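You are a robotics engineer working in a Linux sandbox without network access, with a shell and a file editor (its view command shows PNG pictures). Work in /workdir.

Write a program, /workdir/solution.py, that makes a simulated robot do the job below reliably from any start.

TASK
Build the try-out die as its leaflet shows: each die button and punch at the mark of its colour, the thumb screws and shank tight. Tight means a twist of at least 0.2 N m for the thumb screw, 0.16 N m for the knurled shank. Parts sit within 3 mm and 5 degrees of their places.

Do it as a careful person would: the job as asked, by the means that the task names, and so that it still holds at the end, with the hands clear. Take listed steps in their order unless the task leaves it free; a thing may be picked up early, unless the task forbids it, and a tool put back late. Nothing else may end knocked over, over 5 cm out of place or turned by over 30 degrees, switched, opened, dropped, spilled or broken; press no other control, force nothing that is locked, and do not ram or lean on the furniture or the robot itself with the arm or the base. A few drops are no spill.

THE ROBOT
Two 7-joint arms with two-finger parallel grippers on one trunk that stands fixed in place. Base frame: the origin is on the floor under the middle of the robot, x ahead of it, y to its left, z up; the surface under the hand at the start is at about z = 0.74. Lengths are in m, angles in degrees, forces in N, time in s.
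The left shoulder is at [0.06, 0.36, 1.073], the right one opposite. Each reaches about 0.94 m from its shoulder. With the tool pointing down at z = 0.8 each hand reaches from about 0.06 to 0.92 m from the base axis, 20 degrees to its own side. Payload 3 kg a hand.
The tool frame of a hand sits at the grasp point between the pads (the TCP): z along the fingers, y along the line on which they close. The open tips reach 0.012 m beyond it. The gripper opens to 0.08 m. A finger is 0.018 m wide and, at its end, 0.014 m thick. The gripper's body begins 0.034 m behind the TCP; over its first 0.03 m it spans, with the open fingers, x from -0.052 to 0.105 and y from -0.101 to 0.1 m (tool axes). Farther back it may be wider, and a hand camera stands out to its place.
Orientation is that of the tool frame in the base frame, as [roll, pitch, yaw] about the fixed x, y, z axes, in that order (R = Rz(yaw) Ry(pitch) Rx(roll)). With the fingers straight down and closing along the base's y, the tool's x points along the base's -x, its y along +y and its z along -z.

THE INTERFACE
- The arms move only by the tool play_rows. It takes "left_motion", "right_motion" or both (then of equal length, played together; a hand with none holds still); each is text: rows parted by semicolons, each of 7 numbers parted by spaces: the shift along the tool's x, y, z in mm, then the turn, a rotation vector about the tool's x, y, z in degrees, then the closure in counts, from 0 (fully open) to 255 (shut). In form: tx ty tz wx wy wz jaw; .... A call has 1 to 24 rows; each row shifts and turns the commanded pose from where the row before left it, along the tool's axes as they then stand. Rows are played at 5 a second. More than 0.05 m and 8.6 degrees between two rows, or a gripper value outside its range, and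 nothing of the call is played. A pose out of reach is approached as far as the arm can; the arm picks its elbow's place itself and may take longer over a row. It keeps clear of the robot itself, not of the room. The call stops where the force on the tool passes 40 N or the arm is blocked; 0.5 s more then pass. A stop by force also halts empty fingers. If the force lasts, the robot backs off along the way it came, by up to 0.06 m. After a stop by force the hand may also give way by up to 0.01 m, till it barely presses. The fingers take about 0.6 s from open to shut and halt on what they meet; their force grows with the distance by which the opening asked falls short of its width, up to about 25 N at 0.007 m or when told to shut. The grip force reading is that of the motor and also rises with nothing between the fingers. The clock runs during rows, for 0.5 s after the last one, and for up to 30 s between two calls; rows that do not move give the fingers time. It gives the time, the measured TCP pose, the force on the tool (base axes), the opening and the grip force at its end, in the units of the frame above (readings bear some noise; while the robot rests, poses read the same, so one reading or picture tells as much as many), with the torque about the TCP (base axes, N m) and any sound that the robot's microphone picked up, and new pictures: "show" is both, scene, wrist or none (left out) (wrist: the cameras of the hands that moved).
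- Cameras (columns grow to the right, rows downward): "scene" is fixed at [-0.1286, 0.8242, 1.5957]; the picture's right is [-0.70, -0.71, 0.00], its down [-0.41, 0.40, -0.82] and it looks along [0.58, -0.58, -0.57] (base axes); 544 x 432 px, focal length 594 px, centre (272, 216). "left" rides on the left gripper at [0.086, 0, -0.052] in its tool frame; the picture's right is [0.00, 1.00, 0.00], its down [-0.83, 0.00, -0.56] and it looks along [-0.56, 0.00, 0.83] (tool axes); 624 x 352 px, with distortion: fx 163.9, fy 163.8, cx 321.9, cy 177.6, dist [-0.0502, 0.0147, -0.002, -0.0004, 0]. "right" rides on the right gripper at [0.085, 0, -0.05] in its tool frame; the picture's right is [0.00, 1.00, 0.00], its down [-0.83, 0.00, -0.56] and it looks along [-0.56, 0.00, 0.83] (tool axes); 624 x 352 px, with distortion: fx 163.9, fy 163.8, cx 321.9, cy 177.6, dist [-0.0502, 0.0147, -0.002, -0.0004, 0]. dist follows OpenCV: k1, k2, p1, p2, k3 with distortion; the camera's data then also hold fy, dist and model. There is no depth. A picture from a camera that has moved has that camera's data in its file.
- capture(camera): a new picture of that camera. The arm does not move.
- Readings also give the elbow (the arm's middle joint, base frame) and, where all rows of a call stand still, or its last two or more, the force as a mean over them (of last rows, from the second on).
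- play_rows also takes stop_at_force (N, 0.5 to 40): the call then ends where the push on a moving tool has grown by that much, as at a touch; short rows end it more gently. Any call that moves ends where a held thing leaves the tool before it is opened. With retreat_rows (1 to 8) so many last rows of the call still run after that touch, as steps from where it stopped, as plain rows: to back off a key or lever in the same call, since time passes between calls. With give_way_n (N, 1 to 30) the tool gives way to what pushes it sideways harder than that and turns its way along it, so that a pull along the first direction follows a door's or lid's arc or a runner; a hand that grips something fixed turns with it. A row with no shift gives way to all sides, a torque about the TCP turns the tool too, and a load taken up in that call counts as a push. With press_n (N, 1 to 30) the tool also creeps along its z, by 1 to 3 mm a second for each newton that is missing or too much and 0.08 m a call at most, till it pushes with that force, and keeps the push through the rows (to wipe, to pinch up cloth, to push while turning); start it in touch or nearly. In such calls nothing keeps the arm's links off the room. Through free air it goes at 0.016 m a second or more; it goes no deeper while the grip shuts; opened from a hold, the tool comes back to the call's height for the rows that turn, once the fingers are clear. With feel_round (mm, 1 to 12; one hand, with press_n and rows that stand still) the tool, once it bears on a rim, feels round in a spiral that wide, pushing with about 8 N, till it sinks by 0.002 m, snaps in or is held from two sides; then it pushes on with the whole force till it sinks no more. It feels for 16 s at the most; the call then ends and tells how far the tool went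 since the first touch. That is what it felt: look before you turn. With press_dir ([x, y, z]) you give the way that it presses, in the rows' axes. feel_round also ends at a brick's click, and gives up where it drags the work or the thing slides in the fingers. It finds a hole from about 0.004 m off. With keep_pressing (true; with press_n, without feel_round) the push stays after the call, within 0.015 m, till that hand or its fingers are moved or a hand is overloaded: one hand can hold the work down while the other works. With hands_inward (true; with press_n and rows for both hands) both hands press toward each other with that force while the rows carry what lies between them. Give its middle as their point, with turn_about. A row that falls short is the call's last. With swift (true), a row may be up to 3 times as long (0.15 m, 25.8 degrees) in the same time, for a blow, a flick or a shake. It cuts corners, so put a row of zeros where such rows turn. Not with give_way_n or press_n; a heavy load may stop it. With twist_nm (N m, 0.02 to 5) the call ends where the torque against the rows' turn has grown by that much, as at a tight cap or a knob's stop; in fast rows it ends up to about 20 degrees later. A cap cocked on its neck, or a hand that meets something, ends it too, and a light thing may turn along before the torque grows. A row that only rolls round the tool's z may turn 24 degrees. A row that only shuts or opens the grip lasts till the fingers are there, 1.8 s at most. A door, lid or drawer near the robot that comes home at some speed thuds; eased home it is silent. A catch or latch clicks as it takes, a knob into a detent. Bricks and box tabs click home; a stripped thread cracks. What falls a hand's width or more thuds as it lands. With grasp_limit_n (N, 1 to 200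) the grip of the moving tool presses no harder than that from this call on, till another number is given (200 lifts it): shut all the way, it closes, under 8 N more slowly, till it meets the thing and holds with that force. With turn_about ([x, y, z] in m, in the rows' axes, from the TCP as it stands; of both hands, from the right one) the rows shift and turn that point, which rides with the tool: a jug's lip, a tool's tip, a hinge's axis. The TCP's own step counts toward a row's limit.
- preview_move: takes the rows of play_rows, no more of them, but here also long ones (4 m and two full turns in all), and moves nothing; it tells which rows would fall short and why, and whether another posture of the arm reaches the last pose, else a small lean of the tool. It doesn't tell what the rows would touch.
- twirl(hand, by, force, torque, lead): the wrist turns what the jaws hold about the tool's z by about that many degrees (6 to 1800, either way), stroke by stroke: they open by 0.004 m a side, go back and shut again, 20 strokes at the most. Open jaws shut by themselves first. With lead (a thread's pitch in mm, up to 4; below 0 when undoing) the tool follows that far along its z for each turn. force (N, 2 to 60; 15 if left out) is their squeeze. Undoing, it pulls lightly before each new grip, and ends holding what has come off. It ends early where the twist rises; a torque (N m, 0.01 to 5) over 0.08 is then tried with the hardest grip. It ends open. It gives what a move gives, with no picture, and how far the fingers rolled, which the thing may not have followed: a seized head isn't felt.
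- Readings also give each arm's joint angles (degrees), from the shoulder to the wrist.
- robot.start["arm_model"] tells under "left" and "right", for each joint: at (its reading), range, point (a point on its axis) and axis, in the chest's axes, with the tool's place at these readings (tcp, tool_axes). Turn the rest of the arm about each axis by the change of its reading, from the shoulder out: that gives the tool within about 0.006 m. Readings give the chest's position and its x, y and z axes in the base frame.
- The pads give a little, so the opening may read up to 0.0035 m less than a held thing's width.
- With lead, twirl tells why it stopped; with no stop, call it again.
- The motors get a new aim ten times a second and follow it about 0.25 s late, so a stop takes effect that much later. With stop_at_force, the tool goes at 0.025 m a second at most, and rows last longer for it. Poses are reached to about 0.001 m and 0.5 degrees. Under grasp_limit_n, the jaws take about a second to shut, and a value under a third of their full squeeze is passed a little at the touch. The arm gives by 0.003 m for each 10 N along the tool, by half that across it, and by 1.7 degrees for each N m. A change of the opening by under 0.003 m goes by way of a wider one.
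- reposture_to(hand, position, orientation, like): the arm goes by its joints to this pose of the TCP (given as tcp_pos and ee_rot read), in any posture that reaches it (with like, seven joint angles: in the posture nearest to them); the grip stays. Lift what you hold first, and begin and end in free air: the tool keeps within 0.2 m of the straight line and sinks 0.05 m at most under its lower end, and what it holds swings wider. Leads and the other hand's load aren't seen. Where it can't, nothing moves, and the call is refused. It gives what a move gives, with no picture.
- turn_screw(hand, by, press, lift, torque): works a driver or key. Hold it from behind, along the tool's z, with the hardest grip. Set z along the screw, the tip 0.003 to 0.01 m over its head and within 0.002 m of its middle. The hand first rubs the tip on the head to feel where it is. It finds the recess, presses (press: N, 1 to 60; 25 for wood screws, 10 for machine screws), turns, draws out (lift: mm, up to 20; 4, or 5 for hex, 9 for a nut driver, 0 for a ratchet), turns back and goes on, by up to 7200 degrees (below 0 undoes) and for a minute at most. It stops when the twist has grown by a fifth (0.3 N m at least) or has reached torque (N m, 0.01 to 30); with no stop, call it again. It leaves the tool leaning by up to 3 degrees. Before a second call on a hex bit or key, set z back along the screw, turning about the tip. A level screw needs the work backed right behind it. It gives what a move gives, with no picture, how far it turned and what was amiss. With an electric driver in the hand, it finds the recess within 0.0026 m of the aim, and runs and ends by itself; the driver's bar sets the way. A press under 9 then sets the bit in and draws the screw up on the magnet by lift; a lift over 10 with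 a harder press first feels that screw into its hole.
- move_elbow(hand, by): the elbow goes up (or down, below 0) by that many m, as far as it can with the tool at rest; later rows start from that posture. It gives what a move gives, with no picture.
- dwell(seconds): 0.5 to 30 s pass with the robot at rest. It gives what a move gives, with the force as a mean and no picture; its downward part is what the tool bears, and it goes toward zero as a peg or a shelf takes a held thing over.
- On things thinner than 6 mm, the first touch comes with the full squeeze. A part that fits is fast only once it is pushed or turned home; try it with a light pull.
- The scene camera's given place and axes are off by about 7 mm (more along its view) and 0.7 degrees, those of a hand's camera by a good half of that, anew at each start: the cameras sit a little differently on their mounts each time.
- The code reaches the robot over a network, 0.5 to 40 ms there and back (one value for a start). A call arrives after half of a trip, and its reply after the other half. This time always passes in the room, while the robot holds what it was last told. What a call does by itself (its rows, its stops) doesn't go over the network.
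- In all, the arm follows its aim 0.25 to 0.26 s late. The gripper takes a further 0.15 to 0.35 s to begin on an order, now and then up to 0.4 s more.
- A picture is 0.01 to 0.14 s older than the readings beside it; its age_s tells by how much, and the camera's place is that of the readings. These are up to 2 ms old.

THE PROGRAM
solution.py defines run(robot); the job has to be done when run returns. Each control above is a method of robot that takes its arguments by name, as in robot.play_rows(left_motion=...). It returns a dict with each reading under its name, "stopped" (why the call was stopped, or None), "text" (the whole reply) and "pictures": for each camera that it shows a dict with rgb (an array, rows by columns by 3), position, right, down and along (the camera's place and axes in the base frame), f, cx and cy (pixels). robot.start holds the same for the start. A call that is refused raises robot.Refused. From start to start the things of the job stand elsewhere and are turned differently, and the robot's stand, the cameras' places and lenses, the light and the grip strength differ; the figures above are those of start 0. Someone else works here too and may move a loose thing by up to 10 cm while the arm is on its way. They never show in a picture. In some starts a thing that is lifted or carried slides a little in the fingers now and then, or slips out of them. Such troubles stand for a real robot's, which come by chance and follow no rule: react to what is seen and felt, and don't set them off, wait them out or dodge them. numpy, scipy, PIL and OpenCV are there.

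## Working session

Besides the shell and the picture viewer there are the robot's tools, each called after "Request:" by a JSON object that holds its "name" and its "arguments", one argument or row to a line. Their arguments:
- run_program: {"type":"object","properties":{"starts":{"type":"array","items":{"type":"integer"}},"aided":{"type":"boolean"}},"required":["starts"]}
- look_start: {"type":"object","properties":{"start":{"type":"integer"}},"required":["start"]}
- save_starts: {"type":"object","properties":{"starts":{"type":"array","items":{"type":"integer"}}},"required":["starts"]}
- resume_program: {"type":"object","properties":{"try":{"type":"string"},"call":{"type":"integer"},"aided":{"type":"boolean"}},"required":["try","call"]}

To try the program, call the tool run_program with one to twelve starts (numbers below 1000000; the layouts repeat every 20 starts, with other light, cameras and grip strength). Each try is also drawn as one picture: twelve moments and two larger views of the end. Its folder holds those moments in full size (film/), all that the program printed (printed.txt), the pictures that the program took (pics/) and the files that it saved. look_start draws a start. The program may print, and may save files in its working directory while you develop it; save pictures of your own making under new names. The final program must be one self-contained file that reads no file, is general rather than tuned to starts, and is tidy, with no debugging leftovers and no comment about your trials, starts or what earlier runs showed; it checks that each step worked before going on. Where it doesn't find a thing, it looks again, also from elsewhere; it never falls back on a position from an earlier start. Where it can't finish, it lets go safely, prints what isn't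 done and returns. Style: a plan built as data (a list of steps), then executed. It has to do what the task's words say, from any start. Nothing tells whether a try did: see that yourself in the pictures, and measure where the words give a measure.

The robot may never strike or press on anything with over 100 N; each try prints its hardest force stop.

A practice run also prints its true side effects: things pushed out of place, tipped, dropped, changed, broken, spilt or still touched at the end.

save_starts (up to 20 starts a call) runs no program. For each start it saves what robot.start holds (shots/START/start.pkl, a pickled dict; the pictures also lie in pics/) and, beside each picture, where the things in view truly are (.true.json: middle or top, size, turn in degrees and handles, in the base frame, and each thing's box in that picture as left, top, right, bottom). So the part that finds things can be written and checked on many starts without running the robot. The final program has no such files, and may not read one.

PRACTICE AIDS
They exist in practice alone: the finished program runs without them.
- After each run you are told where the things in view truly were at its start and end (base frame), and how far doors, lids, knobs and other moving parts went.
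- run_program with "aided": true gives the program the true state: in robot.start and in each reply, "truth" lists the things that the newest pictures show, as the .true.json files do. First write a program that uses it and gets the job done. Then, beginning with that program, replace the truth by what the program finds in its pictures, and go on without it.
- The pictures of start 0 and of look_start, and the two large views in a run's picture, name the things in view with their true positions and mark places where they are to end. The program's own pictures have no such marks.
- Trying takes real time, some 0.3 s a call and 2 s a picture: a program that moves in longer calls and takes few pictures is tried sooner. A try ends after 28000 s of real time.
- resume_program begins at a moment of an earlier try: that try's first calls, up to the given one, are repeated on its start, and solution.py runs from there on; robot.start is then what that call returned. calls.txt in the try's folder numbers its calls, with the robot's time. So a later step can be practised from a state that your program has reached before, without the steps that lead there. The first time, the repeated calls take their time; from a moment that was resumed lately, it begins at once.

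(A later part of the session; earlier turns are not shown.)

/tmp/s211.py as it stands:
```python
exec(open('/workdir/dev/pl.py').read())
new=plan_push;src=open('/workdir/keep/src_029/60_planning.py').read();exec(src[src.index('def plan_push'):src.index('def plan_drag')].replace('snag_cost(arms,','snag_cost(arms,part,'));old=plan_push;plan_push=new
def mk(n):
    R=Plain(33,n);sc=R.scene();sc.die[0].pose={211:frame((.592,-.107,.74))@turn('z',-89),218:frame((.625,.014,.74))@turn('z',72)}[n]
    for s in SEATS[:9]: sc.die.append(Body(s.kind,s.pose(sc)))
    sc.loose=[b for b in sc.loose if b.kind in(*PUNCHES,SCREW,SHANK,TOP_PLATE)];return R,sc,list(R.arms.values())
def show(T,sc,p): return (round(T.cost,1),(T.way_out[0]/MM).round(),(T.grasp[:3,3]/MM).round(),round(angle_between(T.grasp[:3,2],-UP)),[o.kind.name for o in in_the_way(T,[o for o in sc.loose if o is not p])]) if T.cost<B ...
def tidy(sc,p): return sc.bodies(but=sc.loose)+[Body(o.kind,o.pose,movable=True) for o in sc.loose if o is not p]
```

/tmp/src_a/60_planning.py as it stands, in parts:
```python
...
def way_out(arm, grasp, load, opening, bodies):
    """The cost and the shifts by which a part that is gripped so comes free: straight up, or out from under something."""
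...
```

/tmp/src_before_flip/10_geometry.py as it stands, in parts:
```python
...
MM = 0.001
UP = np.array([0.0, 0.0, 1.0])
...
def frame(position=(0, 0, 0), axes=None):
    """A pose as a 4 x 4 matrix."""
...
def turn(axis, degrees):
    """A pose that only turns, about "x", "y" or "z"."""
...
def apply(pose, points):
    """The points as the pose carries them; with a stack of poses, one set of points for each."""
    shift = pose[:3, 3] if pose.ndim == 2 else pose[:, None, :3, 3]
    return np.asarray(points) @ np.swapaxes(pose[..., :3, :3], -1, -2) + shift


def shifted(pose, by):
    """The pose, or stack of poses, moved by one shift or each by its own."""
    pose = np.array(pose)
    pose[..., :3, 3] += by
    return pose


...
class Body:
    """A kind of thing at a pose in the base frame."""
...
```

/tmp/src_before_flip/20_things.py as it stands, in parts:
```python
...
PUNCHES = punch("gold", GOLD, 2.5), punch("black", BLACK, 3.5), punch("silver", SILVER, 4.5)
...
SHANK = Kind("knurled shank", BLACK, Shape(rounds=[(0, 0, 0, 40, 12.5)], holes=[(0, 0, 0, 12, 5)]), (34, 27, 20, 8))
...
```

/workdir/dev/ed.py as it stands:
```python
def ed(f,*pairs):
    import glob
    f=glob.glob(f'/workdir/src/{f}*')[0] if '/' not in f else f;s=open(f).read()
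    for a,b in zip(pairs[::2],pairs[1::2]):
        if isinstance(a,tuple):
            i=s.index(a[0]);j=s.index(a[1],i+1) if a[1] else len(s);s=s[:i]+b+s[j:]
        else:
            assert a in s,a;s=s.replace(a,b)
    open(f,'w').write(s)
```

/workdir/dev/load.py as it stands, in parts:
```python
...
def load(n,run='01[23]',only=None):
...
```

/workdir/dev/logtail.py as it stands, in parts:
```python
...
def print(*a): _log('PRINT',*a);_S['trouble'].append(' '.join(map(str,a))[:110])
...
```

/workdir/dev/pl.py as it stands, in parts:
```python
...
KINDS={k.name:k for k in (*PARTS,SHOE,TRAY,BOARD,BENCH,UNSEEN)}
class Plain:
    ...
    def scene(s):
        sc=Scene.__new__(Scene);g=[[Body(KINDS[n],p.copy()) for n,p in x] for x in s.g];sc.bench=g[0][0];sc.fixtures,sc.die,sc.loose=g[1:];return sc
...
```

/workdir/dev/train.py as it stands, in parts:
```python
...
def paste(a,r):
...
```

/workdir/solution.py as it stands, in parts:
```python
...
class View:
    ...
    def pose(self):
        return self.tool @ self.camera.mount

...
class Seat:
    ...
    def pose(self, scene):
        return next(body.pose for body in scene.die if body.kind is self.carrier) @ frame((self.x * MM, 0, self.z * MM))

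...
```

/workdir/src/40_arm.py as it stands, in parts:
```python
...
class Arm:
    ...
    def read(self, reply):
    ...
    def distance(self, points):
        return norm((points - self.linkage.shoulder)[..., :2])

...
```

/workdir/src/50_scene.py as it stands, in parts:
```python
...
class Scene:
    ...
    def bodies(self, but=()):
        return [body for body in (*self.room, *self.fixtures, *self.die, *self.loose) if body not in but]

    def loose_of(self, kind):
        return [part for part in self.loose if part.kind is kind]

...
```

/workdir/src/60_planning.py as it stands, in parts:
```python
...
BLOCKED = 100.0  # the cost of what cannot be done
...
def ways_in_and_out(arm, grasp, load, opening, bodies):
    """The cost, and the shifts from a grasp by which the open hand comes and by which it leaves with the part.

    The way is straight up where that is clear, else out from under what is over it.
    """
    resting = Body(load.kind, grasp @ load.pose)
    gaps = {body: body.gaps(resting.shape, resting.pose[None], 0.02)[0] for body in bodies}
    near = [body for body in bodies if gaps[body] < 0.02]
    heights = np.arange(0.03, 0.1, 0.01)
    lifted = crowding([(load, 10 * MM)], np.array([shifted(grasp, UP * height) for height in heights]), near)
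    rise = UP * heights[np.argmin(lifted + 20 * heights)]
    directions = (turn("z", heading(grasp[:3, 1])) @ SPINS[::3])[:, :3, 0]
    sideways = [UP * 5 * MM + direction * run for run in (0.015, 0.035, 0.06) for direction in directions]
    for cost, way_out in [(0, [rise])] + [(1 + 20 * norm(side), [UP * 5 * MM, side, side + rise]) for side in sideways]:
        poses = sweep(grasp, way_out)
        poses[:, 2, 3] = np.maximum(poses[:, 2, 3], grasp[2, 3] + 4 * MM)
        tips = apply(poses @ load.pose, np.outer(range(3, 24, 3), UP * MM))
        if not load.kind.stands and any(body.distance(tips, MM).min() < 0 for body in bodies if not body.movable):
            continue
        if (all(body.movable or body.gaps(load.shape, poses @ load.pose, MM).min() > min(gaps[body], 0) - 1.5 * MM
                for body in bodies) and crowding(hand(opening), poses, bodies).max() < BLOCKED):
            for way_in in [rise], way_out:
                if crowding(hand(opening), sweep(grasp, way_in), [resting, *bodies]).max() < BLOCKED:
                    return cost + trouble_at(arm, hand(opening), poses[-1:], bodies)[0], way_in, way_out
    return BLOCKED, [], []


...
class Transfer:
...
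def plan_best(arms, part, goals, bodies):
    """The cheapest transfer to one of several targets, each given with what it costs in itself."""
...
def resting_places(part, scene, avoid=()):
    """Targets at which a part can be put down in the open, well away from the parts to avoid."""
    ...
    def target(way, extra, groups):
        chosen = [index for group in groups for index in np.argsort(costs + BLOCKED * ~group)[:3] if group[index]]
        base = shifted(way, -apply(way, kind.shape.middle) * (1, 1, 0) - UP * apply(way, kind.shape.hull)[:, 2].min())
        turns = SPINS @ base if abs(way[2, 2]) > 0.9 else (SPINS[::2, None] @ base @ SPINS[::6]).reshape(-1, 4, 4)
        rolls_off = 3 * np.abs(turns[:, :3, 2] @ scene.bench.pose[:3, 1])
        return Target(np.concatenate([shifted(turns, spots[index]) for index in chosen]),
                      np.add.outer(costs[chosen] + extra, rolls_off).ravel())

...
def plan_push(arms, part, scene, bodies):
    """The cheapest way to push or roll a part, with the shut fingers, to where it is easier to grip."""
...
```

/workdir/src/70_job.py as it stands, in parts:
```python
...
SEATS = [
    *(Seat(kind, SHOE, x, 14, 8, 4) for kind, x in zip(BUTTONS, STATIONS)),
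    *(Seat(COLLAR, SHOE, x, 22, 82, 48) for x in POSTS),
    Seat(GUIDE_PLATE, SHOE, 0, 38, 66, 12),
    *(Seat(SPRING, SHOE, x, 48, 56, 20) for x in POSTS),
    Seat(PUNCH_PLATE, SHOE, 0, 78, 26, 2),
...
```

```bash
cd /workdir && PYTHONPATH=dev python - <<'E'
from ed import ed
ed('60','''        tips = apply(poses @ load.pose, np.outer(range(3, 24, 3), UP * MM))
        if not load.kind.stands and any(body.distance(tips, MM).min() < 0 for body in bodies if not body.movable):
            continue
''','''        tips = apply(poses @ load.pose, np.outer(range(3, 24, 3), UP * MM))
        if tip_may_catch and any(body.distance(tips, MM).min() < 0 for body in bodies if not body.movable):
            continue
''','''    gaps = {body: body.gaps(resting.shape''','''    tip_may_catch = not load.kind.stands and resting.tilt > 45
    gaps = {body: body.gaps(resting.shape''')
E
cat > /tmp/t.py <<'E'
exec(open('/tmp/s211.py').read())
R,sc,arms=mk(211);sc.loose=[Body(KINDS[n],p) for n,p in pickle.load(open(f'/tmp/st211_716.pkl','rb'))];p=sc.loose_of(PUNCHES[0])[0];p0=p.pose;m0=p.middle
sc.loose_of(SHANK)[0].pose=frame((.581,.211,.752))
for x,y,a in eval(sys.argv[1]):
  p.pose=frame((x*MM,y*MM,m0[2]))@turn('z',a+143)@frame(-m0)@p0
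  for i in range(3):
    t=time.time();goals=[(0,SEATS[9].target(sc))]+[(7,g) for g in resting_places(p,sc)];c=[round(plan_best(arms,p,goals,b).cost) for b in(sc.bodies(but=[p]),tidy(sc,p))];print((x,y,a),(p.middle/MM).round(),c,flush=True)
    if min(c)<BLOCKED: break
    T=plan_push(arms,p,sc,tidy(sc,p));print('    ',T.press,show(T,sc,p),round(time.time()-t),flush=True)
    if T.cost>=BLOCKED: break
    p.pose=shifted(p.pose,T.way_out[0]*.85)
E
export OMP_NUM_THREADS=1 OPENBLAS_NUM_THREADS=1; (timeout 75 python /tmp/t.py "(750,178,128),(748,178,170),(730,176,90)" >/tmp/o1 2>&1) & timeout 75 python /tmp/t.py "(713,176,-146),(718,170,-130),(728,170,-150),(706,172,-160)"; wait; cat /tmp/o1
```

```text
(713, 176, -146) [713. 176. 758.] [14, 14]
(718, 170, -130) [718. 170. 758.] [100, 100]
     4 (np.float64(13.8), array([-35.,   6.,   0.]), array([706., 150., 784.]), 25, []) 23
(718, 170, -130) [688. 175. 758.] [100, 100]
     0.0 (np.float64(6.5), array([ 27., 152.,   0.]), array([675., 127., 774.]), 22, []) 16
(718, 170, -130) [711. 304. 758.] [7, 7]
(728, 170, -150) [728. 170. 758.] [100, 100]
     4 (np.float64(12.5), array([-31.,  18.,   0.]), array([707., 156., 784.]), 38, []) 23
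(750, 178, 128) [750. 178. 758.] [100, 100]
     0.0 None 22
(748, 178, 170) [748. 178. 758.] [100, 100]
     0.0 (np.float64(18.9), array([17., -8.,  0.]), array([698., 198., 770.]), 38, []) 29
(748, 178, 170) [763. 171. 758.] [100, 100]
```

```bash
cd /workdir && cat > /tmp/t.py <<'E'
exec(open('/tmp/s211.py').read())
R=Plain(33,211);sc=R.scene();arms=list(R.arms.values())
for k,lie in eval(sys.argv[1]):
    p=sc.loose_of(k)[0];old_pose=p.pose
    if lie is not None:
        w=turn('z',lie)@turn('y',k.lies[0]);w=shifted(w,-apply(w,k.shape.middle)*(1,1,0)-UP*apply(w,k.shape.hull)[:,2].min());p.pose=sc.bench.pose@shifted(w,(.0125-apply(w,k.shape.hull)[:,0].max(),.15,0))
    t=time.time();T=plan_push(arms,p,sc,tidy(sc,p));print(k.name,lie,T.press,show(T,sc,p),round(time.time()-t),flush=True);p.pose=old_pose
E
export OMP_NUM_THREADS=1 OPENBLAS_NUM_THREADS=1; (timeout 45 python /tmp/t.py "(TOP_PLATE,None),(BUTTONS[0],90),(COLLAR,90),(BUTTONS[1],None)" >/tmp/o1 2>&1) & timeout 45 python /tmp/t.py "(SPRING,90),(SCREW,80),(PUNCHES[1],90),(SHANK,0)"; wait; cat /tmp/o1
cat src/*.py > solution.py && python -m py_compile solution.py && cp solution.py keep/solution_038.py && rm -rf keep/src_038 && cp -r src keep/src_038; awk 'length>130{print FILENAME": "FNR": "length}' src/[1-7]*.py
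```

```text
die spring 90 4 (np.float64(4.7), array([-18., -31.,   0.]), array([736., -56., 777.]), 15, []) 10
thumb screw 80 4 (np.float64(6.1), array([-34., -12.,   0.]), array([734., -39., 783.]), 15, []) 5
black punch 90 4 (np.float64(11.1), array([-18., -31.,   0.]), array([736., -31., 772.]), 25, []) 5
knurled shank 0 4 (np.float64(3.7), array([-31., -18.,   0.]), array([727., -57., 781.]), 15, []) 8
top plate None 0.0 (np.float64(1.3), array([  4., -19.,   0.]), array([ 794., -479.,  755.]), 0, []) 1
gold die button 90 4 (np.float64(5.5), array([-31., -18.,   0.]), array([737., -57., 772.]), 25, []) 6
brass collar 90 4 (np.float64(3.0), array([-31., -18.,   0.]), array([735., -55., 780.]), 15, []) 5
black die button None 0.0 (np.float64(2.0), array([-19.,   0.,   0.]), array([599., 288., 755.]), 0, []) 3
src/70_job.py: 330: 134
```

```bash
cd /workdir && PYTHONPATH=dev python - <<'E'
from ed import ed
ed('70','''        for plan, aim, bodies in (plan_best, goals, scene.bodies(but=[part])), (plan_best, goals, tidied), (plan_push, scene, tidied):
''','''        present = scene.bodies(but=[part])
        for plan, aim, bodies in (plan_best, goals, present), (plan_best, goals, tidied), (plan_push, scene, tidied):
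''')
E
cat src/*.py > solution.py && python -m py_compile solution.py && cp solution.py keep/solution_038.py && rm -rf keep/src_038 && cp -r src keep/src_038; diff keep/solution_033.py solution.py | grep -c '^[<>]'; grep -c "_log\|pickle" solution.py
```

```text
60
0
```

Request:
{"name": "run_program", "arguments": {
  "starts": [230,231,232,233,234,235,236,237,238,239]
}}

```text
start 230: the program ran to its end; ended at 2074 s after 942 calls; force stops 0; side effects: none; picture: runs/038_start230/film.png
truly, at the start (base frame, m): die shoe middle [0.623, -0.214, 0.792], turned 125.0 degrees; gold die button middle [0.53, 0.087, 0.75], turned 164.0 degrees; gold punch middle [0.76, 0.196, 0.769], turned -58.0 degrees; black die button middle [0.583, 0.233, 0.762], turned -90.0 degrees; black punch middle [0.761, 0.107, 0.769], turned 92.0 degrees; silver die button middle [0.545, 0.196, 0.75], turned 127.0 degrees; silver punch middle [0.73, 0.228, 0.783], turned -90.0 degrees; brass collar middle [0.81, 0.038, 0.748], turned 154.0 degrees; die spring middle [0.823, 0.126, 0.755], turned 108.0 degrees; brass collar middle [0.786, 0.243, 0.748], turned -165.0 degrees; die spring middle [0.718, 0.281, 0.751], turned -178.0 degrees; guide plate middle [0.756, -0.551, 0.767], turned -95.0 degrees; punch plate middle [0.613, -0.539, 0.768], turned -95.0 degrees; top plate middle [0.685, -0.545, 0.775], turned -95.0 degrees; thumb screw middle [0.604, -0.032, 0.761], turned 159.0 degrees; thumb screw middle [0.691, -0.005, 0.761], turned -25.0 degrees
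truly, at the end (base frame, m): die shoe middle [0.603, -0.176, 0.792], turned 85.0 degrees; gold punch middle [0.6, -0.201, 0.809], turned 70.0 degrees; black punch middle [0.603, -0.176, 0.809], turned -33.0 degrees; silver punch middle [0.605, -0.151, 0.809], turned 142.0 degrees; die spring middle [0.596, -0.251, 0.803], turned 71.0 degrees; brass collar middle [0.61, -0.1, 0.77], turned 146.0 degrees; die spring middle [0.611, -0.1, 0.803], turned 24.0 degrees; guide plate middle [0.603, -0.176, 0.783], turned 84.0 degrees; punch plate middle [0.603, -0.176, 0.824], turned 85.0 degrees; top plate middle [0.602, -0.176, 0.843], turned -95.0 degrees; thumb screw middle [0.598, -0.224, 0.843], turned -158.0 degrees; thumb screw middle [0.607, -0.128, 0.843], turned 91.0 degrees; knurled shank middle [0.602, -0.176, 0.866], turned 8.0 degrees
fit the black die button: the black die button slipped
fit the punch plate: the punch plate slipped
The die is built.

start 231: the program ran to its end; ended at 4315 s after 2779 calls; force stops 0; side effects: none; picture: runs/038_start231/film.png
truly, at the start (base frame, m): die shoe middle [0.621, -0.164, 0.792], turned -44.0 degrees; gold die button middle [0.599, 0.125, 0.762], turned 8.0 degrees; gold punch middle [0.7, 0.171, 0.758], turned -54.0 degrees; black die button middle [0.577, 0.287, 0.75], turned -67.0 degrees; black punch middle [0.711, 0.067, 0.781], turned 178.0 degrees; silver die button middle [0.58, 0.164, 0.762], turned -36.0 degrees; silver punch middle [0.8, 0.224, 0.769], turned 124.0 degrees; brass collar middle [0.711, 0.268, 0.754], turned 56.0 degrees; die spring middle [0.533, 0.124, 0.755], turned 15.0 degrees; brass collar middle [0.637, 0.324, 0.748], turned -134.0 degrees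; die spring middle [0.778, 0.283, 0.755], turned 124.0 degrees; guide plate middle [0.727, -0.538, 0.767], turned -90.0 degrees; punch plate middle [0.654, -0.375, 0.753], turned 101.0 degrees; top plate middle [0.808, -0.553, 0.753], turned -78.0 degrees; thumb screw middle [0.631, 0.048, 0.775], turned -90.0 degrees; thumb screw middle [0.684, -0.019, 0.761], turned 160.0 degrees
truly, at the end (base frame, m): die shoe middle [0.584, -0.11, 0.792], turned -89.0 degrees; die spring middle [0.583, -0.035, 0.803], turned -81.0 degrees; brass collar middle [0.585, -0.186, 0.77], turned 131.0 degrees; die spring middle [0.585, -0.186, 0.803], turned -40.0 degrees; guide plate middle [0.584, -0.111, 0.783], turned -89.0 degrees; punch plate middle [0.584, -0.111, 0.824], turned -89.0 degrees; top plate middle [0.584, -0.111, 0.843], turned -89.0 degrees; thumb screw middle [0.579, 0.212, 0.773], turned 20.0 degrees; thumb screw middle [0.585, -0.159, 0.849], turned 89.0 degrees; knurled shank middle [0.681, 0.114, 0.772], turned -177.0 degrees
fit the top plate: the top plate slipped
fit the thumb screw: the thumb screw slipped
fit the thumb screw: the thumb screw does not come to sit in its place
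fit the thumb screw: the thumb screw does not come to sit in its place
fit the thumb screw: the thumb screw does not come to sit in its place
fit the thumb screw: the thumb screw does not come to sit in its place
fit the thumb screw: the thumb screw does not come to sit in its place
fit the thumb screw: the thumb screw does not come to sit in its place
fit the thumb screw: the thumb screw does not come to sit in its place
Not done: fit the thumb screw; tighten the thumb screw; tighten the thumb screw; fit the knurled shank; tighten the knurled shank

start 232: the program ran to its end; ended at 2181 s after 1048 calls; force stops 0; side effects: none; picture: runs/038_start232/film.png
truly, at the start (base frame, m): die shoe middle [0.61, -0.135, 0.792], turned -64.0 degrees; gold die button middle [0.544, 0.191, 0.75], turned -31.0 degrees; gold punch middle [0.801, 0.27, 0.769], turned 64.0 degrees; black die button middle [0.606, 0.37, 0.75], turned -89.0 degrees; black punch middle [0.768, 0.215, 0.769], turned 13.0 degrees; silver die button middle [0.583, 0.288, 0.762], turned -90.0 degrees; silver punch middle [0.763, 0.344, 0.769], turned -156.0 degrees; brass collar middle [0.571, 0.413, 0.748], turned 124.0 degrees; die spring middle [0.827, 0.325, 0.755], turned 106.0 degrees; brass collar middle [0.617, 0.274, 0.76], turned -172.0 degrees; die spring middle [0.632, 0.031, 0.755], turned -47.0 degrees; guide plate middle [0.761, -0.442, 0.767], turned -87.0 degrees; punch plate middle [0.618, -0.45, 0.768], turned -87.0 degrees; top plate middle [0.689, -0.446, 0.775], turned -87.0 degrees; thumb screw middle [0.631, 0.148, 0.775], turned -90.0 degrees; thumb screw middle [0.679, 0.148, 0.775], turned -90.0 degrees
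truly, at the end (base frame, m): die shoe middle [0.601, -0.113, 0.792], turned -93.0 degrees; die spring middle [0.597, -0.189, 0.803], turned -7.0 degrees; brass collar middle [0.605, -0.037, 0.77], turned 83.0 degrees; die spring middle [0.604, -0.037, 0.803], turned 177.0 degrees; guide plate middle [0.6, -0.113, 0.783], turned -93.0 degrees; punch plate middle [0.6, -0.113, 0.824], turned -93.0 degrees; top plate middle [0.6, -0.114, 0.843], turned 87.0 degrees; thumb screw middle [0.598, -0.161, 0.843], turned -162.0 degrees; thumb screw middle [0.603, -0.065, 0.843], turned 24.0 degrees; knurled shank middle [0.6, -0.114, 0.866], turned 7.0 degrees
fit the gold die button: the gold die button slipped
fit the gold die button: the gold die button can neither be gripped nor pushed free
fit the die spring: the die spring slipped
fit the top plate: the top plate slipped
The die is built.

start 233: the program ran to its end; ended at 2071 s after 1018 calls; force stops 0; side effects: none; picture: runs/038_start233/film.png
truly, at the start (base frame, m): die shoe middle [0.614, -0.075, 0.792], turned 121.0 degrees; gold die button middle [0.531, 0.305, 0.75], turned -56.0 degrees; gold punch middle [0.758, 0.315, 0.769], turned 39.0 degrees; black die button middle [0.607, 0.43, 0.748], turned 178.0 degrees; black punch middle [0.777, 0.224, 0.769], turned -60.0 degrees; silver die button middle [0.539, 0.351, 0.748], turned 110.0 degrees; silver punch middle [0.793, 0.42, 0.769], turned -143.0 degrees; brass collar middle [0.576, 0.132, 0.748], turned 57.0 degrees; die spring middle [0.781, 0.378, 0.751], turned -90.0 degrees; brass collar middle [0.557, 0.079, 0.748], turned 1.0 degrees; die spring middle [0.691, 0.48, 0.755], turned 7.0 degrees; guide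 plate middle [0.737, -0.391, 0.767], turned -92.0 degrees; punch plate middle [0.593, -0.387, 0.768], turned -92.0 degrees; top plate middle [0.665, -0.389, 0.775], turned -92.0 degrees; thumb screw middle [0.631, 0.198, 0.775], turned -90.0 degrees; thumb screw middle [0.707, 0.154, 0.761], turned 142.0 degrees
truly, at the end (base frame, m): die shoe middle [0.632, -0.009, 0.792], turned 72.0 degrees; gold punch middle [0.624, -0.033, 0.809], turned 172.0 degrees; black punch middle [0.632, -0.009, 0.809], turned 82.0 degrees; silver punch middle [0.64, 0.015, 0.809], turned 81.0 degrees; brass collar middle [0.656, 0.063, 0.77], turned -44.0 degrees; die spring middle [0.609, -0.081, 0.803], turned -93.0 degrees; brass collar middle [0.608, -0.081, 0.77], turned 131.0 degrees; die spring middle [0.656, 0.063, 0.803], turned -158.0 degrees; guide plate middle [0.632, -0.009, 0.783], turned 72.0 degrees; punch plate middle [0.632, -0.009, 0.824], turned -108.0 degrees; top plate middle [0.632, -0.01, 0.843], turned -108.0 degrees; thumb screw middle [0.647, 0.036, 0.843], turned -153.0 degrees; thumb screw middle [0.617, -0.055, 0.843], turned -19.0 degrees; knurled shank middle [0.632, -0.01, 0.866], turned 145.0 degrees; plate board middle [0.665, -0.389, 0.751], turned -92.0 degrees
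fit the black die button: the black die button is no longer where it was
The die is built.

start 234: the program ran to its end; ended at 1824 s after 822 calls; force stops 0; side effects: none; picture: runs/038_start234/film.png
truly, at the start (base frame, m): die shoe middle [0.623, -0.11, 0.792], turned -70.0 degrees; gold die button middle [0.557, 0.227, 0.762], turned 37.0 degrees; gold punch middle [0.806, 0.245, 0.769], turned -32.0 degrees; black die button middle [0.573, 0.355, 0.762], turned 176.0 degrees; black punch middle [0.748, 0.129, 0.781], turned 21.0 degrees; silver die button middle [0.583, 0.288, 0.762], turned -90.0 degrees; silver punch middle [0.73, 0.328, 0.783], turned -90.0 degrees; brass collar middle [0.529, 0.327, 0.748], turned -65.0 degrees; die spring middle [0.661, 0.122, 0.767], turned -79.0 degrees; brass collar middle [0.746, 0.375, 0.748], turned -81.0 degrees; die spring middle [0.605, 0.175, 0.767], turned -172.0 degrees; guide plate middle [0.733, -0.446, 0.767], turned -93.0 degrees; punch plate middle [0.532, -0.414, 0.746], turned 90.0 degrees; top plate middle [0.661, -0.443, 0.775], turned -93.0 degrees; thumb screw middle [0.618, 0.052, 0.761], turned 58.0 degrees; thumb screw middle [0.683, 0.067, 0.761], turned -64.0 degrees
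truly, at the end (base frame, m): die shoe middle [0.59, -0.095, 0.792], turned -88.0 degrees; gold punch middle [0.59, -0.071, 0.809], turned -119.0 degrees; black punch middle [0.59, -0.095, 0.809], turned 115.0 degrees; silver punch middle [0.591, -0.12, 0.809], turned -162.0 degrees; brass collar middle [0.588, -0.019, 0.77], turned -144.0 degrees; die spring middle [0.589, -0.019, 0.803], turned -75.0 degrees; die spring middle [0.593, -0.171, 0.803], turned -174.0 degrees; guide plate middle [0.59, -0.095, 0.783], turned -88.0 degrees; punch plate middle [0.59, -0.095, 0.824], turned 92.0 degrees; top plate middle [0.591, -0.095, 0.843], turned -88.0 degrees; thumb screw middle [0.592, -0.143, 0.843], turned 143.0 degrees; thumb screw middle [0.589, -0.047, 0.843], turned -155.0 degrees; knurled shank middle [0.591, -0.095, 0.866], turned -100.0 degrees; plate board middle [0.661, -0.443, 0.751], turned -93.0 degrees
The die is built.

start 235: the program ran to its end; ended at 1855 s after 854 calls; force stops 0; side effects: none; picture: runs/038_start235/film.png
truly, at the start (base frame, m): die shoe middle [0.615, -0.047, 0.792], turned -33.0 degrees; gold die button middle [0.536, 0.301, 0.75], turned -139.0 degrees; gold punch middle [0.783, 0.302, 0.769], turned 129.0 degrees; black die button middle [0.609, 0.471, 0.75], turned -133.0 degrees; black punch middle [0.785, 0.234, 0.769], turned -33.0 degrees; silver die button middle [0.562, 0.339, 0.762], turned -115.0 degrees; silver punch middle [0.794, 0.386, 0.769], turned 15.0 degrees; brass collar middle [0.62, 0.094, 0.748], turned -170.0 degrees; die spring middle [0.829, 0.359, 0.755], turned -74.0 degrees; brass collar middle [0.584, 0.153, 0.748], turned 99.0 degrees; die spring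 middle [0.689, 0.438, 0.755], turned -36.0 degrees; guide plate middle [0.727, -0.403, 0.767], turned -97.0 degrees; punch plate middle [0.584, -0.386, 0.768], turned -97.0 degrees; top plate middle [0.655, -0.395, 0.775], turned -97.0 degrees; thumb screw middle [0.638, 0.165, 0.761], turned -111.0 degrees; thumb screw middle [0.695, 0.178, 0.773], turned 65.0 degrees
truly, at the end (base frame, m): die shoe middle [0.586, -0.068, 0.792], turned -85.0 degrees; gold punch middle [0.583, -0.043, 0.809], turned 14.0 degrees; black punch middle [0.585, -0.068, 0.809], turned 173.0 degrees; silver punch middle [0.587, -0.093, 0.809], turned -88.0 degrees; brass collar middle [0.579, 0.008, 0.77], turned 71.0 degrees; die spring middle [0.58, 0.008, 0.803], turned -159.0 degrees; brass collar middle [0.592, -0.144, 0.77], turned 111.0 degrees; die spring middle [0.592, -0.143, 0.803], turned 151.0 degrees; guide plate middle [0.586, -0.068, 0.783], turned -85.0 degrees; punch plate middle [0.586, -0.068, 0.824], turned -85.0 degrees; top plate middle [0.585, -0.068, 0.843], turned -85.0 degrees; thumb screw middle [0.589, -0.116, 0.843], turned 109.0 degrees; thumb screw middle [0.582, -0.02, 0.843], turned -103.0 degrees; knurled shank middle [0.585, -0.068, 0.866], turned -118.0 degrees; plate board middle [0.655, -0.395, 0.751], turned -97.0 degrees
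The die is built.

start 236: the program ran to its end; ended at 1980 s after 891 calls; force stops 0; side effects: none; picture: runs/038_start236/film.png
truly, at the start (base frame, m): die shoe middle [0.618, -0.106, 0.792], turned -158.0 degrees; gold die button middle [0.569, 0.217, 0.762], turned 51.0 degrees; gold punch middle [0.697, 0.252, 0.758], turned -112.0 degrees; black die button middle [0.562, 0.422, 0.75], turned 125.0 degrees; black punch middle [0.73, 0.228, 0.783], turned -90.0 degrees; silver die button middle [0.526, 0.275, 0.75], turned 35.0 degrees; silver punch middle [0.701, 0.334, 0.781], turned -37.0 degrees; brass collar middle [0.806, 0.295, 0.748], turned -120.0 degrees; die spring middle [0.701, 0.085, 0.755], turned -46.0 degrees; brass collar middle [0.532, 0.236, 0.748], turned -7.0 degrees; die spring middle [0.668, 0.416, 0.755], turned 177.0 degrees; guide plate middle [0.704, -0.443, 0.767], turned -90.0 degrees; punch plate middle [0.56, -0.444, 0.768], turned -90.0 degrees; top plate middle [0.655, -0.285, 0.753], turned -150.0 degrees; thumb screw middle [0.627, 0.119, 0.773], turned -23.0 degrees; thumb screw middle [0.679, 0.148, 0.775], turned -90.0 degrees
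truly, at the end (base frame, m): die shoe middle [0.626, -0.053, 0.792], turned -116.0 degrees; gold punch middle [0.637, -0.031, 0.809], turned 13.0 degrees; black die button middle [0.626, -0.053, 0.764], turned 148.0 degrees; black punch middle [0.625, -0.053, 0.809], turned 128.0 degrees; silver punch middle [0.614, -0.075, 0.809], turned -150.0 degrees; brass collar middle [0.592, -0.121, 0.77], turned -53.0 degrees; die spring middle [0.66, 0.015, 0.803], turned -175.0 degrees; brass collar middle [0.66, 0.015, 0.77], turned 65.0 degrees; die spring middle [0.593, -0.121, 0.803], turned -17.0 degrees; guide plate middle [0.626, -0.053, 0.783], turned -116.0 degrees; punch plate middle [0.626, -0.053, 0.824], turned -116.0 degrees; top plate middle [0.625, -0.053, 0.843], turned -117.0 degrees; thumb screw middle [0.604, -0.096, 0.843], turned -176.0 degrees; thumb screw middle [0.647, -0.01, 0.843], turned -176.0 degrees; knurled shank middle [0.625, -0.053, 0.866], turned -30.0 degrees; plate board middle [0.632, -0.443, 0.751], turned -90.0 degrees
The die is built.

start 237: the program ran to its end; ended at 1934 s after 867 calls; force stops 0; side effects: none; picture: runs/038_start237/film.png
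truly, at the start (base frame, m): die shoe middle [0.618, -0.106, 0.792], turned 113.0 degrees; gold die button middle [0.531, 0.269, 0.75], turned 45.0 degrees; gold punch middle [0.73, 0.278, 0.783], turned -90.0 degrees; black die button middle [0.595, 0.387, 0.75], turned -23.0 degrees; black punch middle [0.772, 0.167, 0.769], turned 121.0 degrees; silver die button middle [0.583, 0.288, 0.762], turned -90.0 degrees; silver punch middle [0.79, 0.382, 0.769], turned -168.0 degrees; brass collar middle [0.768, 0.225, 0.748], turned 122.0 degrees; die spring middle [0.683, 0.342, 0.767], turned 30.0 degrees; brass collar middle [0.8, 0.298, 0.748], turned -159.0 degrees; die spring middle [0.556, 0.095, 0.755], turned -33.0 degrees; guide plate middle [0.705, -0.435, 0.767], turned -88.0 degrees; punch plate middle [0.561, -0.441, 0.768], turned -88.0 degrees; top plate middle [0.633, -0.438, 0.775], turned -88.0 degrees; thumb screw middle [0.634, 0.093, 0.748], turned 83.0 degrees; thumb screw middle [0.701, 0.149, 0.774], turned -45.0 degrees
truly, at the end (base frame, m): die shoe middle [0.589, -0.121, 0.792], turned 93.0 degrees; die spring middle [0.585, -0.046, 0.803], turned -168.0 degrees; die spring middle [0.593, -0.198, 0.803], turned -125.0 degrees; guide plate middle [0.589, -0.122, 0.783], turned 93.0 degrees; punch plate middle [0.588, -0.122, 0.824], turned -87.0 degrees; top plate middle [0.589, -0.122, 0.843], turned -87.0 degrees; thumb screw middle [0.591, -0.169, 0.843], turned 116.0 degrees; thumb screw middle [0.586, -0.074, 0.843], turned -158.0 degrees; knurled shank middle [0.589, -0.122, 0.866], turned 103.0 degrees; plate board middle [0.633, -0.438, 0.751], turned -88.0 degrees
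The die is built.

start 238: the program ran to its end; ended at 2053 s after 909 calls; force stops 0; side effects: none; picture: runs/038_start238/film.png
truly, at the start (base frame, m): die shoe middle [0.635, 0.001, 0.792], turned 63.0 degrees; gold die button middle [0.53, 0.303, 0.75], turned 162.0 degrees; gold punch middle [0.708, 0.348, 0.758], turned -179.0 degrees; black die button middle [0.583, 0.433, 0.762], turned -90.0 degrees; black punch middle [0.785, 0.294, 0.769], turned -65.0 degrees; silver die button middle [0.615, 0.39, 0.762], turned 157.0 degrees; silver punch middle [0.712, 0.497, 0.746], turned -176.0 degrees; brass collar middle [0.561, 0.508, 0.748], turned -146.0 degrees; die spring middle [0.812, 0.409, 0.755], turned -47.0 degrees; brass collar middle [0.524, -0.087, 0.748], turned -75.0 degrees; die spring middle [0.61, 0.524, 0.755], turned 177.0 degrees; guide plate middle [0.723, -0.34, 0.767], turned -90.0 degrees; punch plate middle [0.579, -0.34, 0.768], turned -90.0 degrees; top plate middle [0.822, -0.329, 0.753], turned -146.0 degrees; thumb screw middle [0.631, 0.248, 0.775], turned -90.0 degrees; thumb screw middle [0.647, 0.167, 0.761], turned 59.0 degrees
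truly, at the end (base frame, m): die shoe middle [0.623, 0.014, 0.792], turned 73.0 degrees; gold punch middle [0.616, -0.01, 0.809], turned 173.0 degrees; brass collar middle [0.646, 0.087, 0.77], turned 40.0 degrees; die spring middle [0.602, -0.059, 0.803], turned 91.0 degrees; brass collar middle [0.601, -0.059, 0.77], turned 57.0 degrees; die spring middle [0.646, 0.086, 0.803], turned -31.0 degrees; guide plate middle [0.624, 0.014, 0.783], turned 73.0 degrees; punch plate middle [0.623, 0.014, 0.824], turned -107.0 degrees; top plate middle [0.623, 0.014, 0.843], turned -107.0 degrees; thumb screw middle [0.637, 0.06, 0.843], turned 5.0 degrees; thumb screw middle [0.609, -0.032, 0.843], turned 126.0 degrees; knurled shank middle [0.623, 0.014, 0.866], turned 43.0 degrees; plate board middle [0.651, -0.34, 0.751], turned -90.0 degrees; punch board middle [0.655, 0.338, 0.772], turned -90.0 degrees
The die is built.

start 239: the program ran to its end; ended at 1896 s after 865 calls; force stops 0; side effects: none; picture: runs/038_start239/film.png
truly, at the start (base frame, m): die shoe middle [0.599, -0.183, 0.792], turned -78.0 degrees; gold die button middle [0.523, 0.127, 0.75], turned -10.0 degrees; gold punch middle [0.762, 0.145, 0.769], turned -6.0 degrees; black die button middle [0.583, 0.233, 0.762], turned -90.0 degrees; black punch middle [0.712, 0.084, 0.781], turned -93.0 degrees; silver die button middle [0.534, 0.174, 0.75], turned -131.0 degrees; silver punch middle [0.697, 0.233, 0.781], turned -102.0 degrees; brass collar middle [0.567, 0.134, 0.76], turned -7.0 degrees; die spring middle [0.554, 0.293, 0.755], turned 33.0 degrees; brass collar middle [0.527, 0.216, 0.748], turned -58.0 degrees; die spring middle [0.786, 0.19,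 0.755], turned 52.0 degrees; guide plate middle [0.727, -0.538, 0.767], turned -90.0 degrees; punch plate middle [0.612, -0.357, 0.746], turned -175.0 degrees; top plate middle [0.6, -0.54, 0.765], turned 3.0 degrees; thumb screw middle [0.606, 0.044, 0.773], turned -48.0 degrees; thumb screw middle [0.658, -0.04, 0.761], turned -149.0 degrees
truly, at the end (base frame, m): die shoe middle [0.592, -0.127, 0.792], turned -81.0 degrees; gold punch middle [0.588, -0.102, 0.809], turned -92.0 degrees; black punch middle [0.592, -0.127, 0.809], turned 144.0 degrees; silver punch middle [0.596, -0.152, 0.809], turned 1.0 degrees; brass collar middle [0.581, -0.051, 0.77], turned -28.0 degrees; die spring middle [0.605, -0.202, 0.803], turned -57.0 degrees; die spring middle [0.581, -0.052, 0.803], turned -175.0 degrees; guide plate middle [0.593, -0.127, 0.783], turned -81.0 degrees; punch plate middle [0.592, -0.127, 0.824], turned -81.0 degrees; top plate middle [0.592, -0.127, 0.843], turned 99.0 degrees; thumb screw middle [0.585, -0.08, 0.843], turned 104.0 degrees; thumb screw middle [0.6, -0.174, 0.843], turned -168.0 degrees; knurled shank middle [0.592, -0.127, 0.866], turned 112.0 degrees
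fit the brass collar: the brass collar slipped
The die is built.
```

```bash
cd /workdir && cmp solution.py keep/solution_038.py && echo same && python -m py_compile solution.py && wc -l solution.py && grep -nE "open\(|imread|imwrite|pickle|truth|np\.load|np\.save" solution.py; ls -d */ ; ls -d tries/*38* 2>/dev/null | head -20
```

```text
same
2442 solution.py
__pycache__/
data/
dev/
keep/
pics/
runs/
shots/
src/
start0/
view/
```

```bash
cd /workdir && ls runs | tail -12; d=$(ls -d runs/*38*231* 2>/dev/null | head -1); echo $d; ls $d; tail -45 $d/printed.txt | cut -c1-220; ls $d/pics | tail -5
```

```text
037_start31
037_start38
038_start230
038_start231
038_start232
038_start233
038_start234
038_start235
038_start236
038_start237
038_start238
038_start239
runs/038_start231
calls.txt
film
film.png
pics
printed.txt
solution.py
fit the top plate: the top plate slipped
fit the thumb screw: the thumb screw slipped
fit the thumb screw: the thumb screw does not come to sit in its place
fit the thumb screw: the thumb screw does not come to sit in its place
fit the thumb screw: the thumb screw does not come to sit in its place
fit the thumb screw: the thumb screw does not come to sit in its place
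fit the thumb screw: the thumb screw does not come to sit in its place
fit the thumb screw: the thumb screw does not come to sit in its place
fit the thumb screw: the thumb screw does not come to sit in its place
Not done: fit the thumb screw; tighten the thumb screw; tighten the thumb screw; fit the knurled shank; tighten the knurled shank
991_right.png
994_right.json
994_right.png
997_right.json
997_right.png
```

View /workdir/runs/038_start231/film.png

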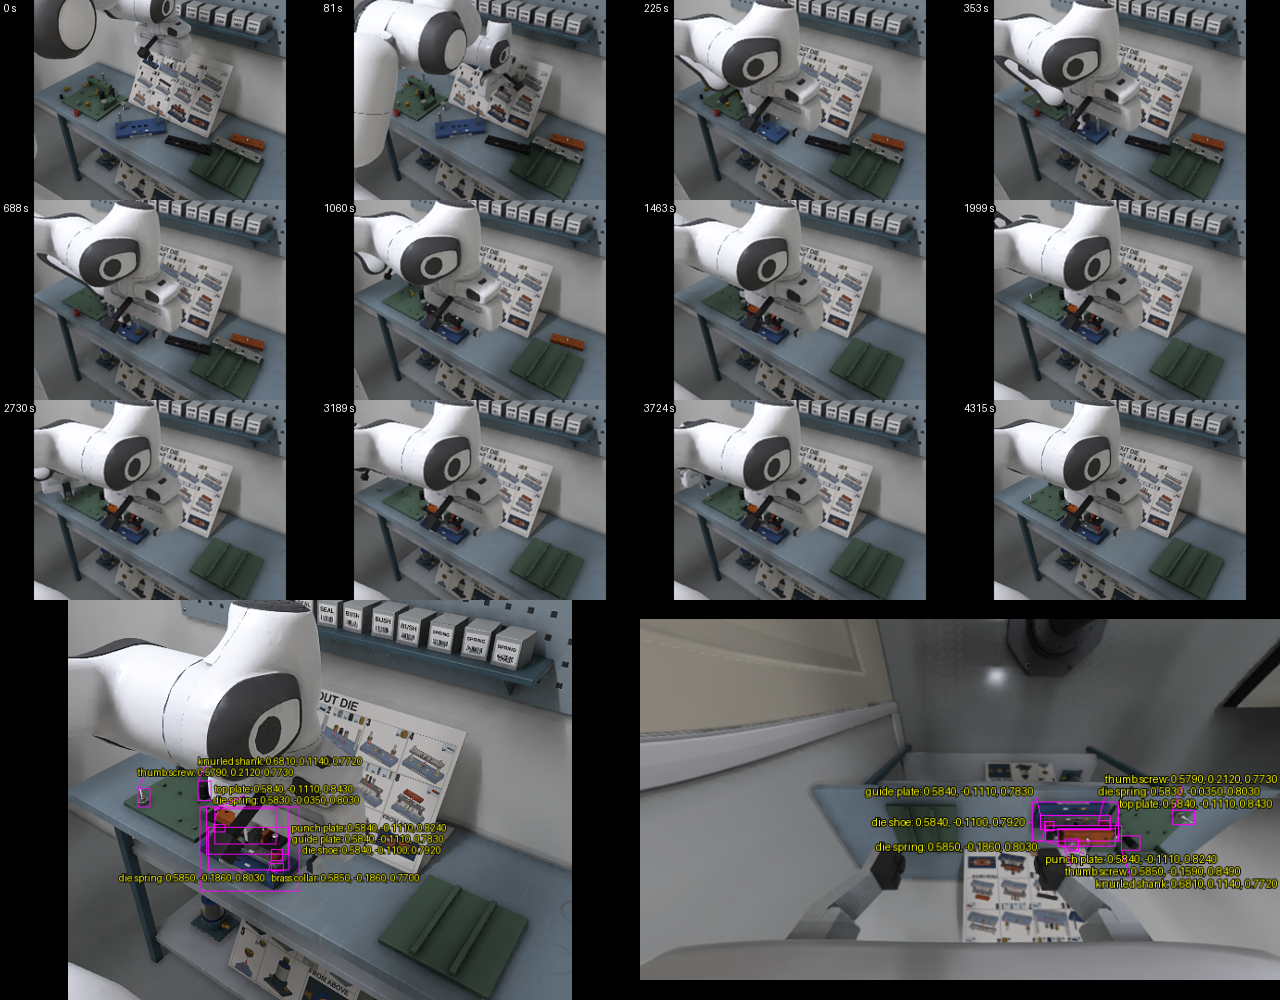

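```bash
cd /workdir && ls runs/038_start231/film; python - <<'E'
import glob
from PIL import Image
fs=sorted(glob.glob('/workdir/runs/038_start231/film/*'))
fs=[f for f in fs if f.endswith(('.png','.jpg'))]
out=Image.new('RGB',(400*4,320*4))
for i,f in enumerate(fs[:16]):
    im=Image.open(f).convert('RGB'); w,h=im.size
    c=im.crop((int(w*.07),int(h*.38),int(w*.33),int(h*.64))).resize((400,320),Image.LANCZOS)
    out.paste(c,(400*(i%4),320*(i//4)))
out.save('/tmp/z231.png')
E
```

```text
00_0s.png
01_81s.png
02_225s.png
03_353s.png
04_688s.png
05_1060s.png
06_1463s.png
07_1999s.png
08_2730s.png
09_3189s.png
10_3724s.png
11_4315s.png
```

View /tmp/z231.png

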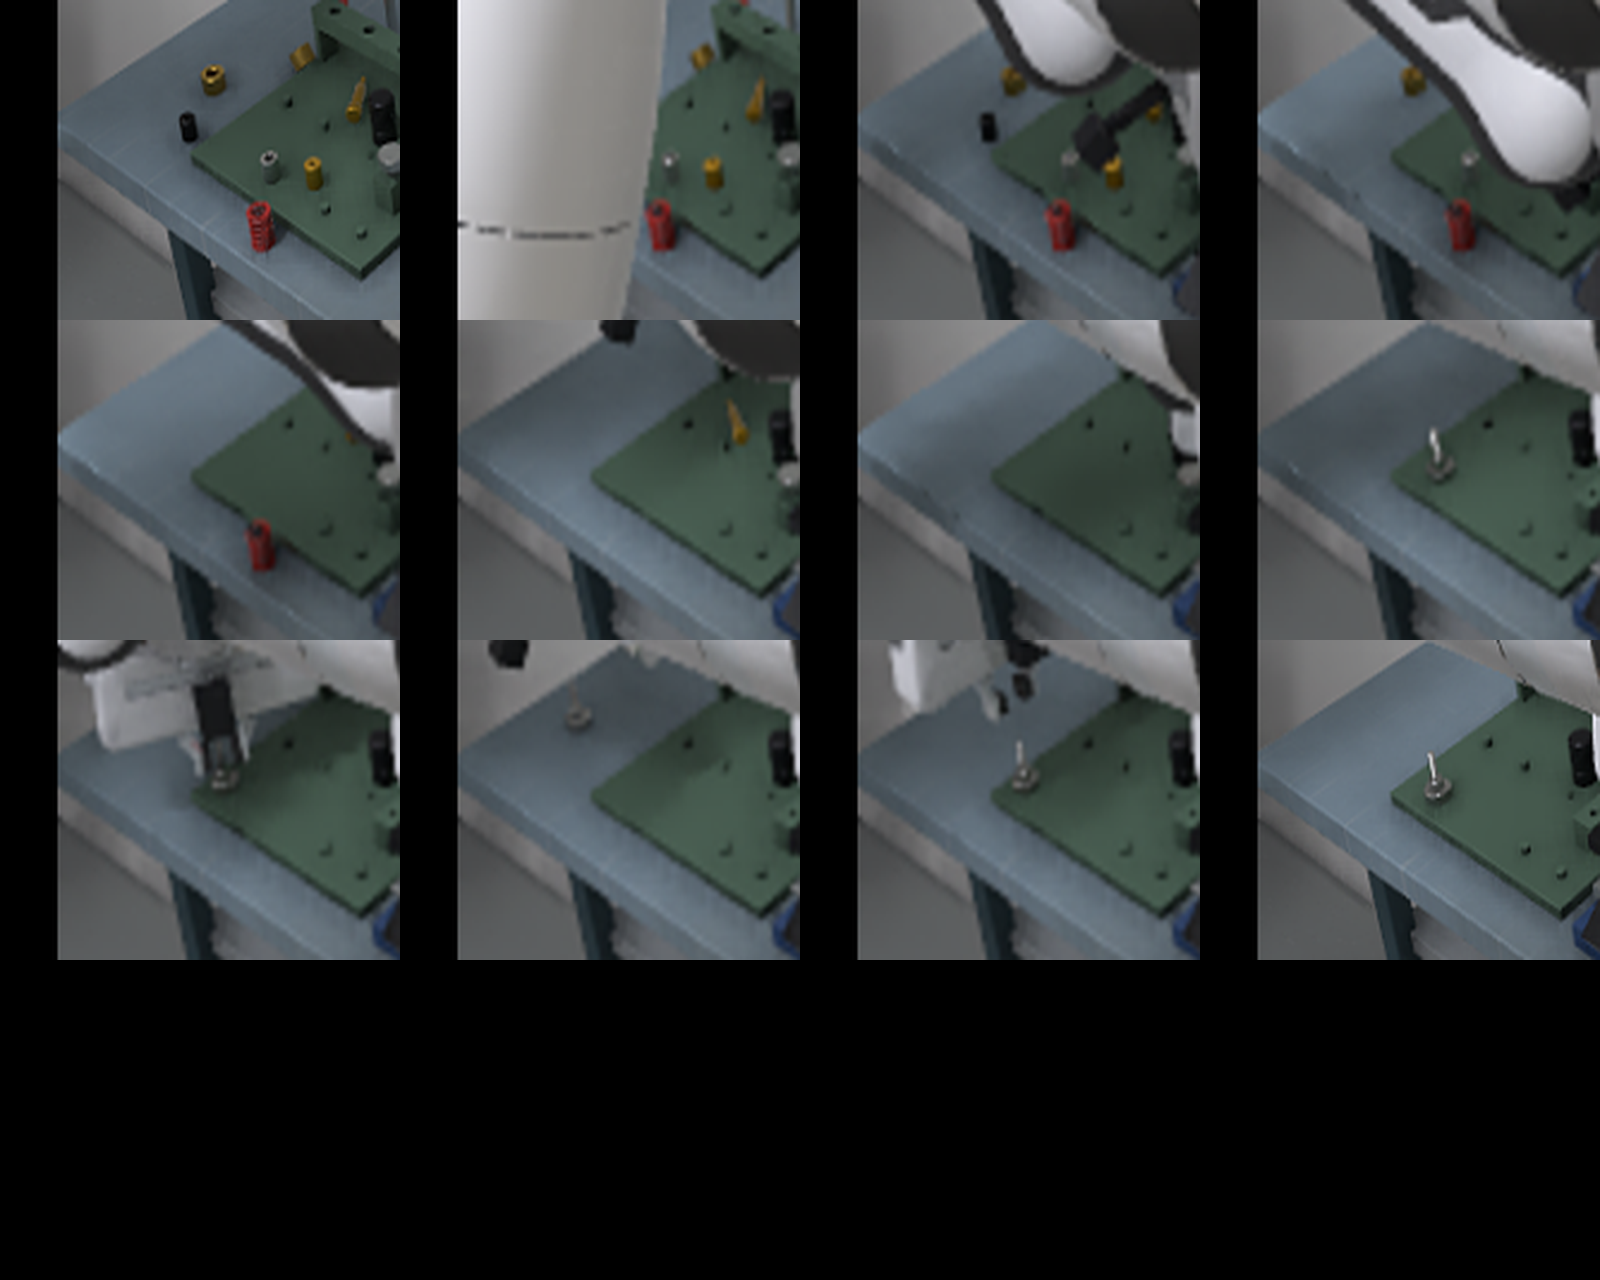

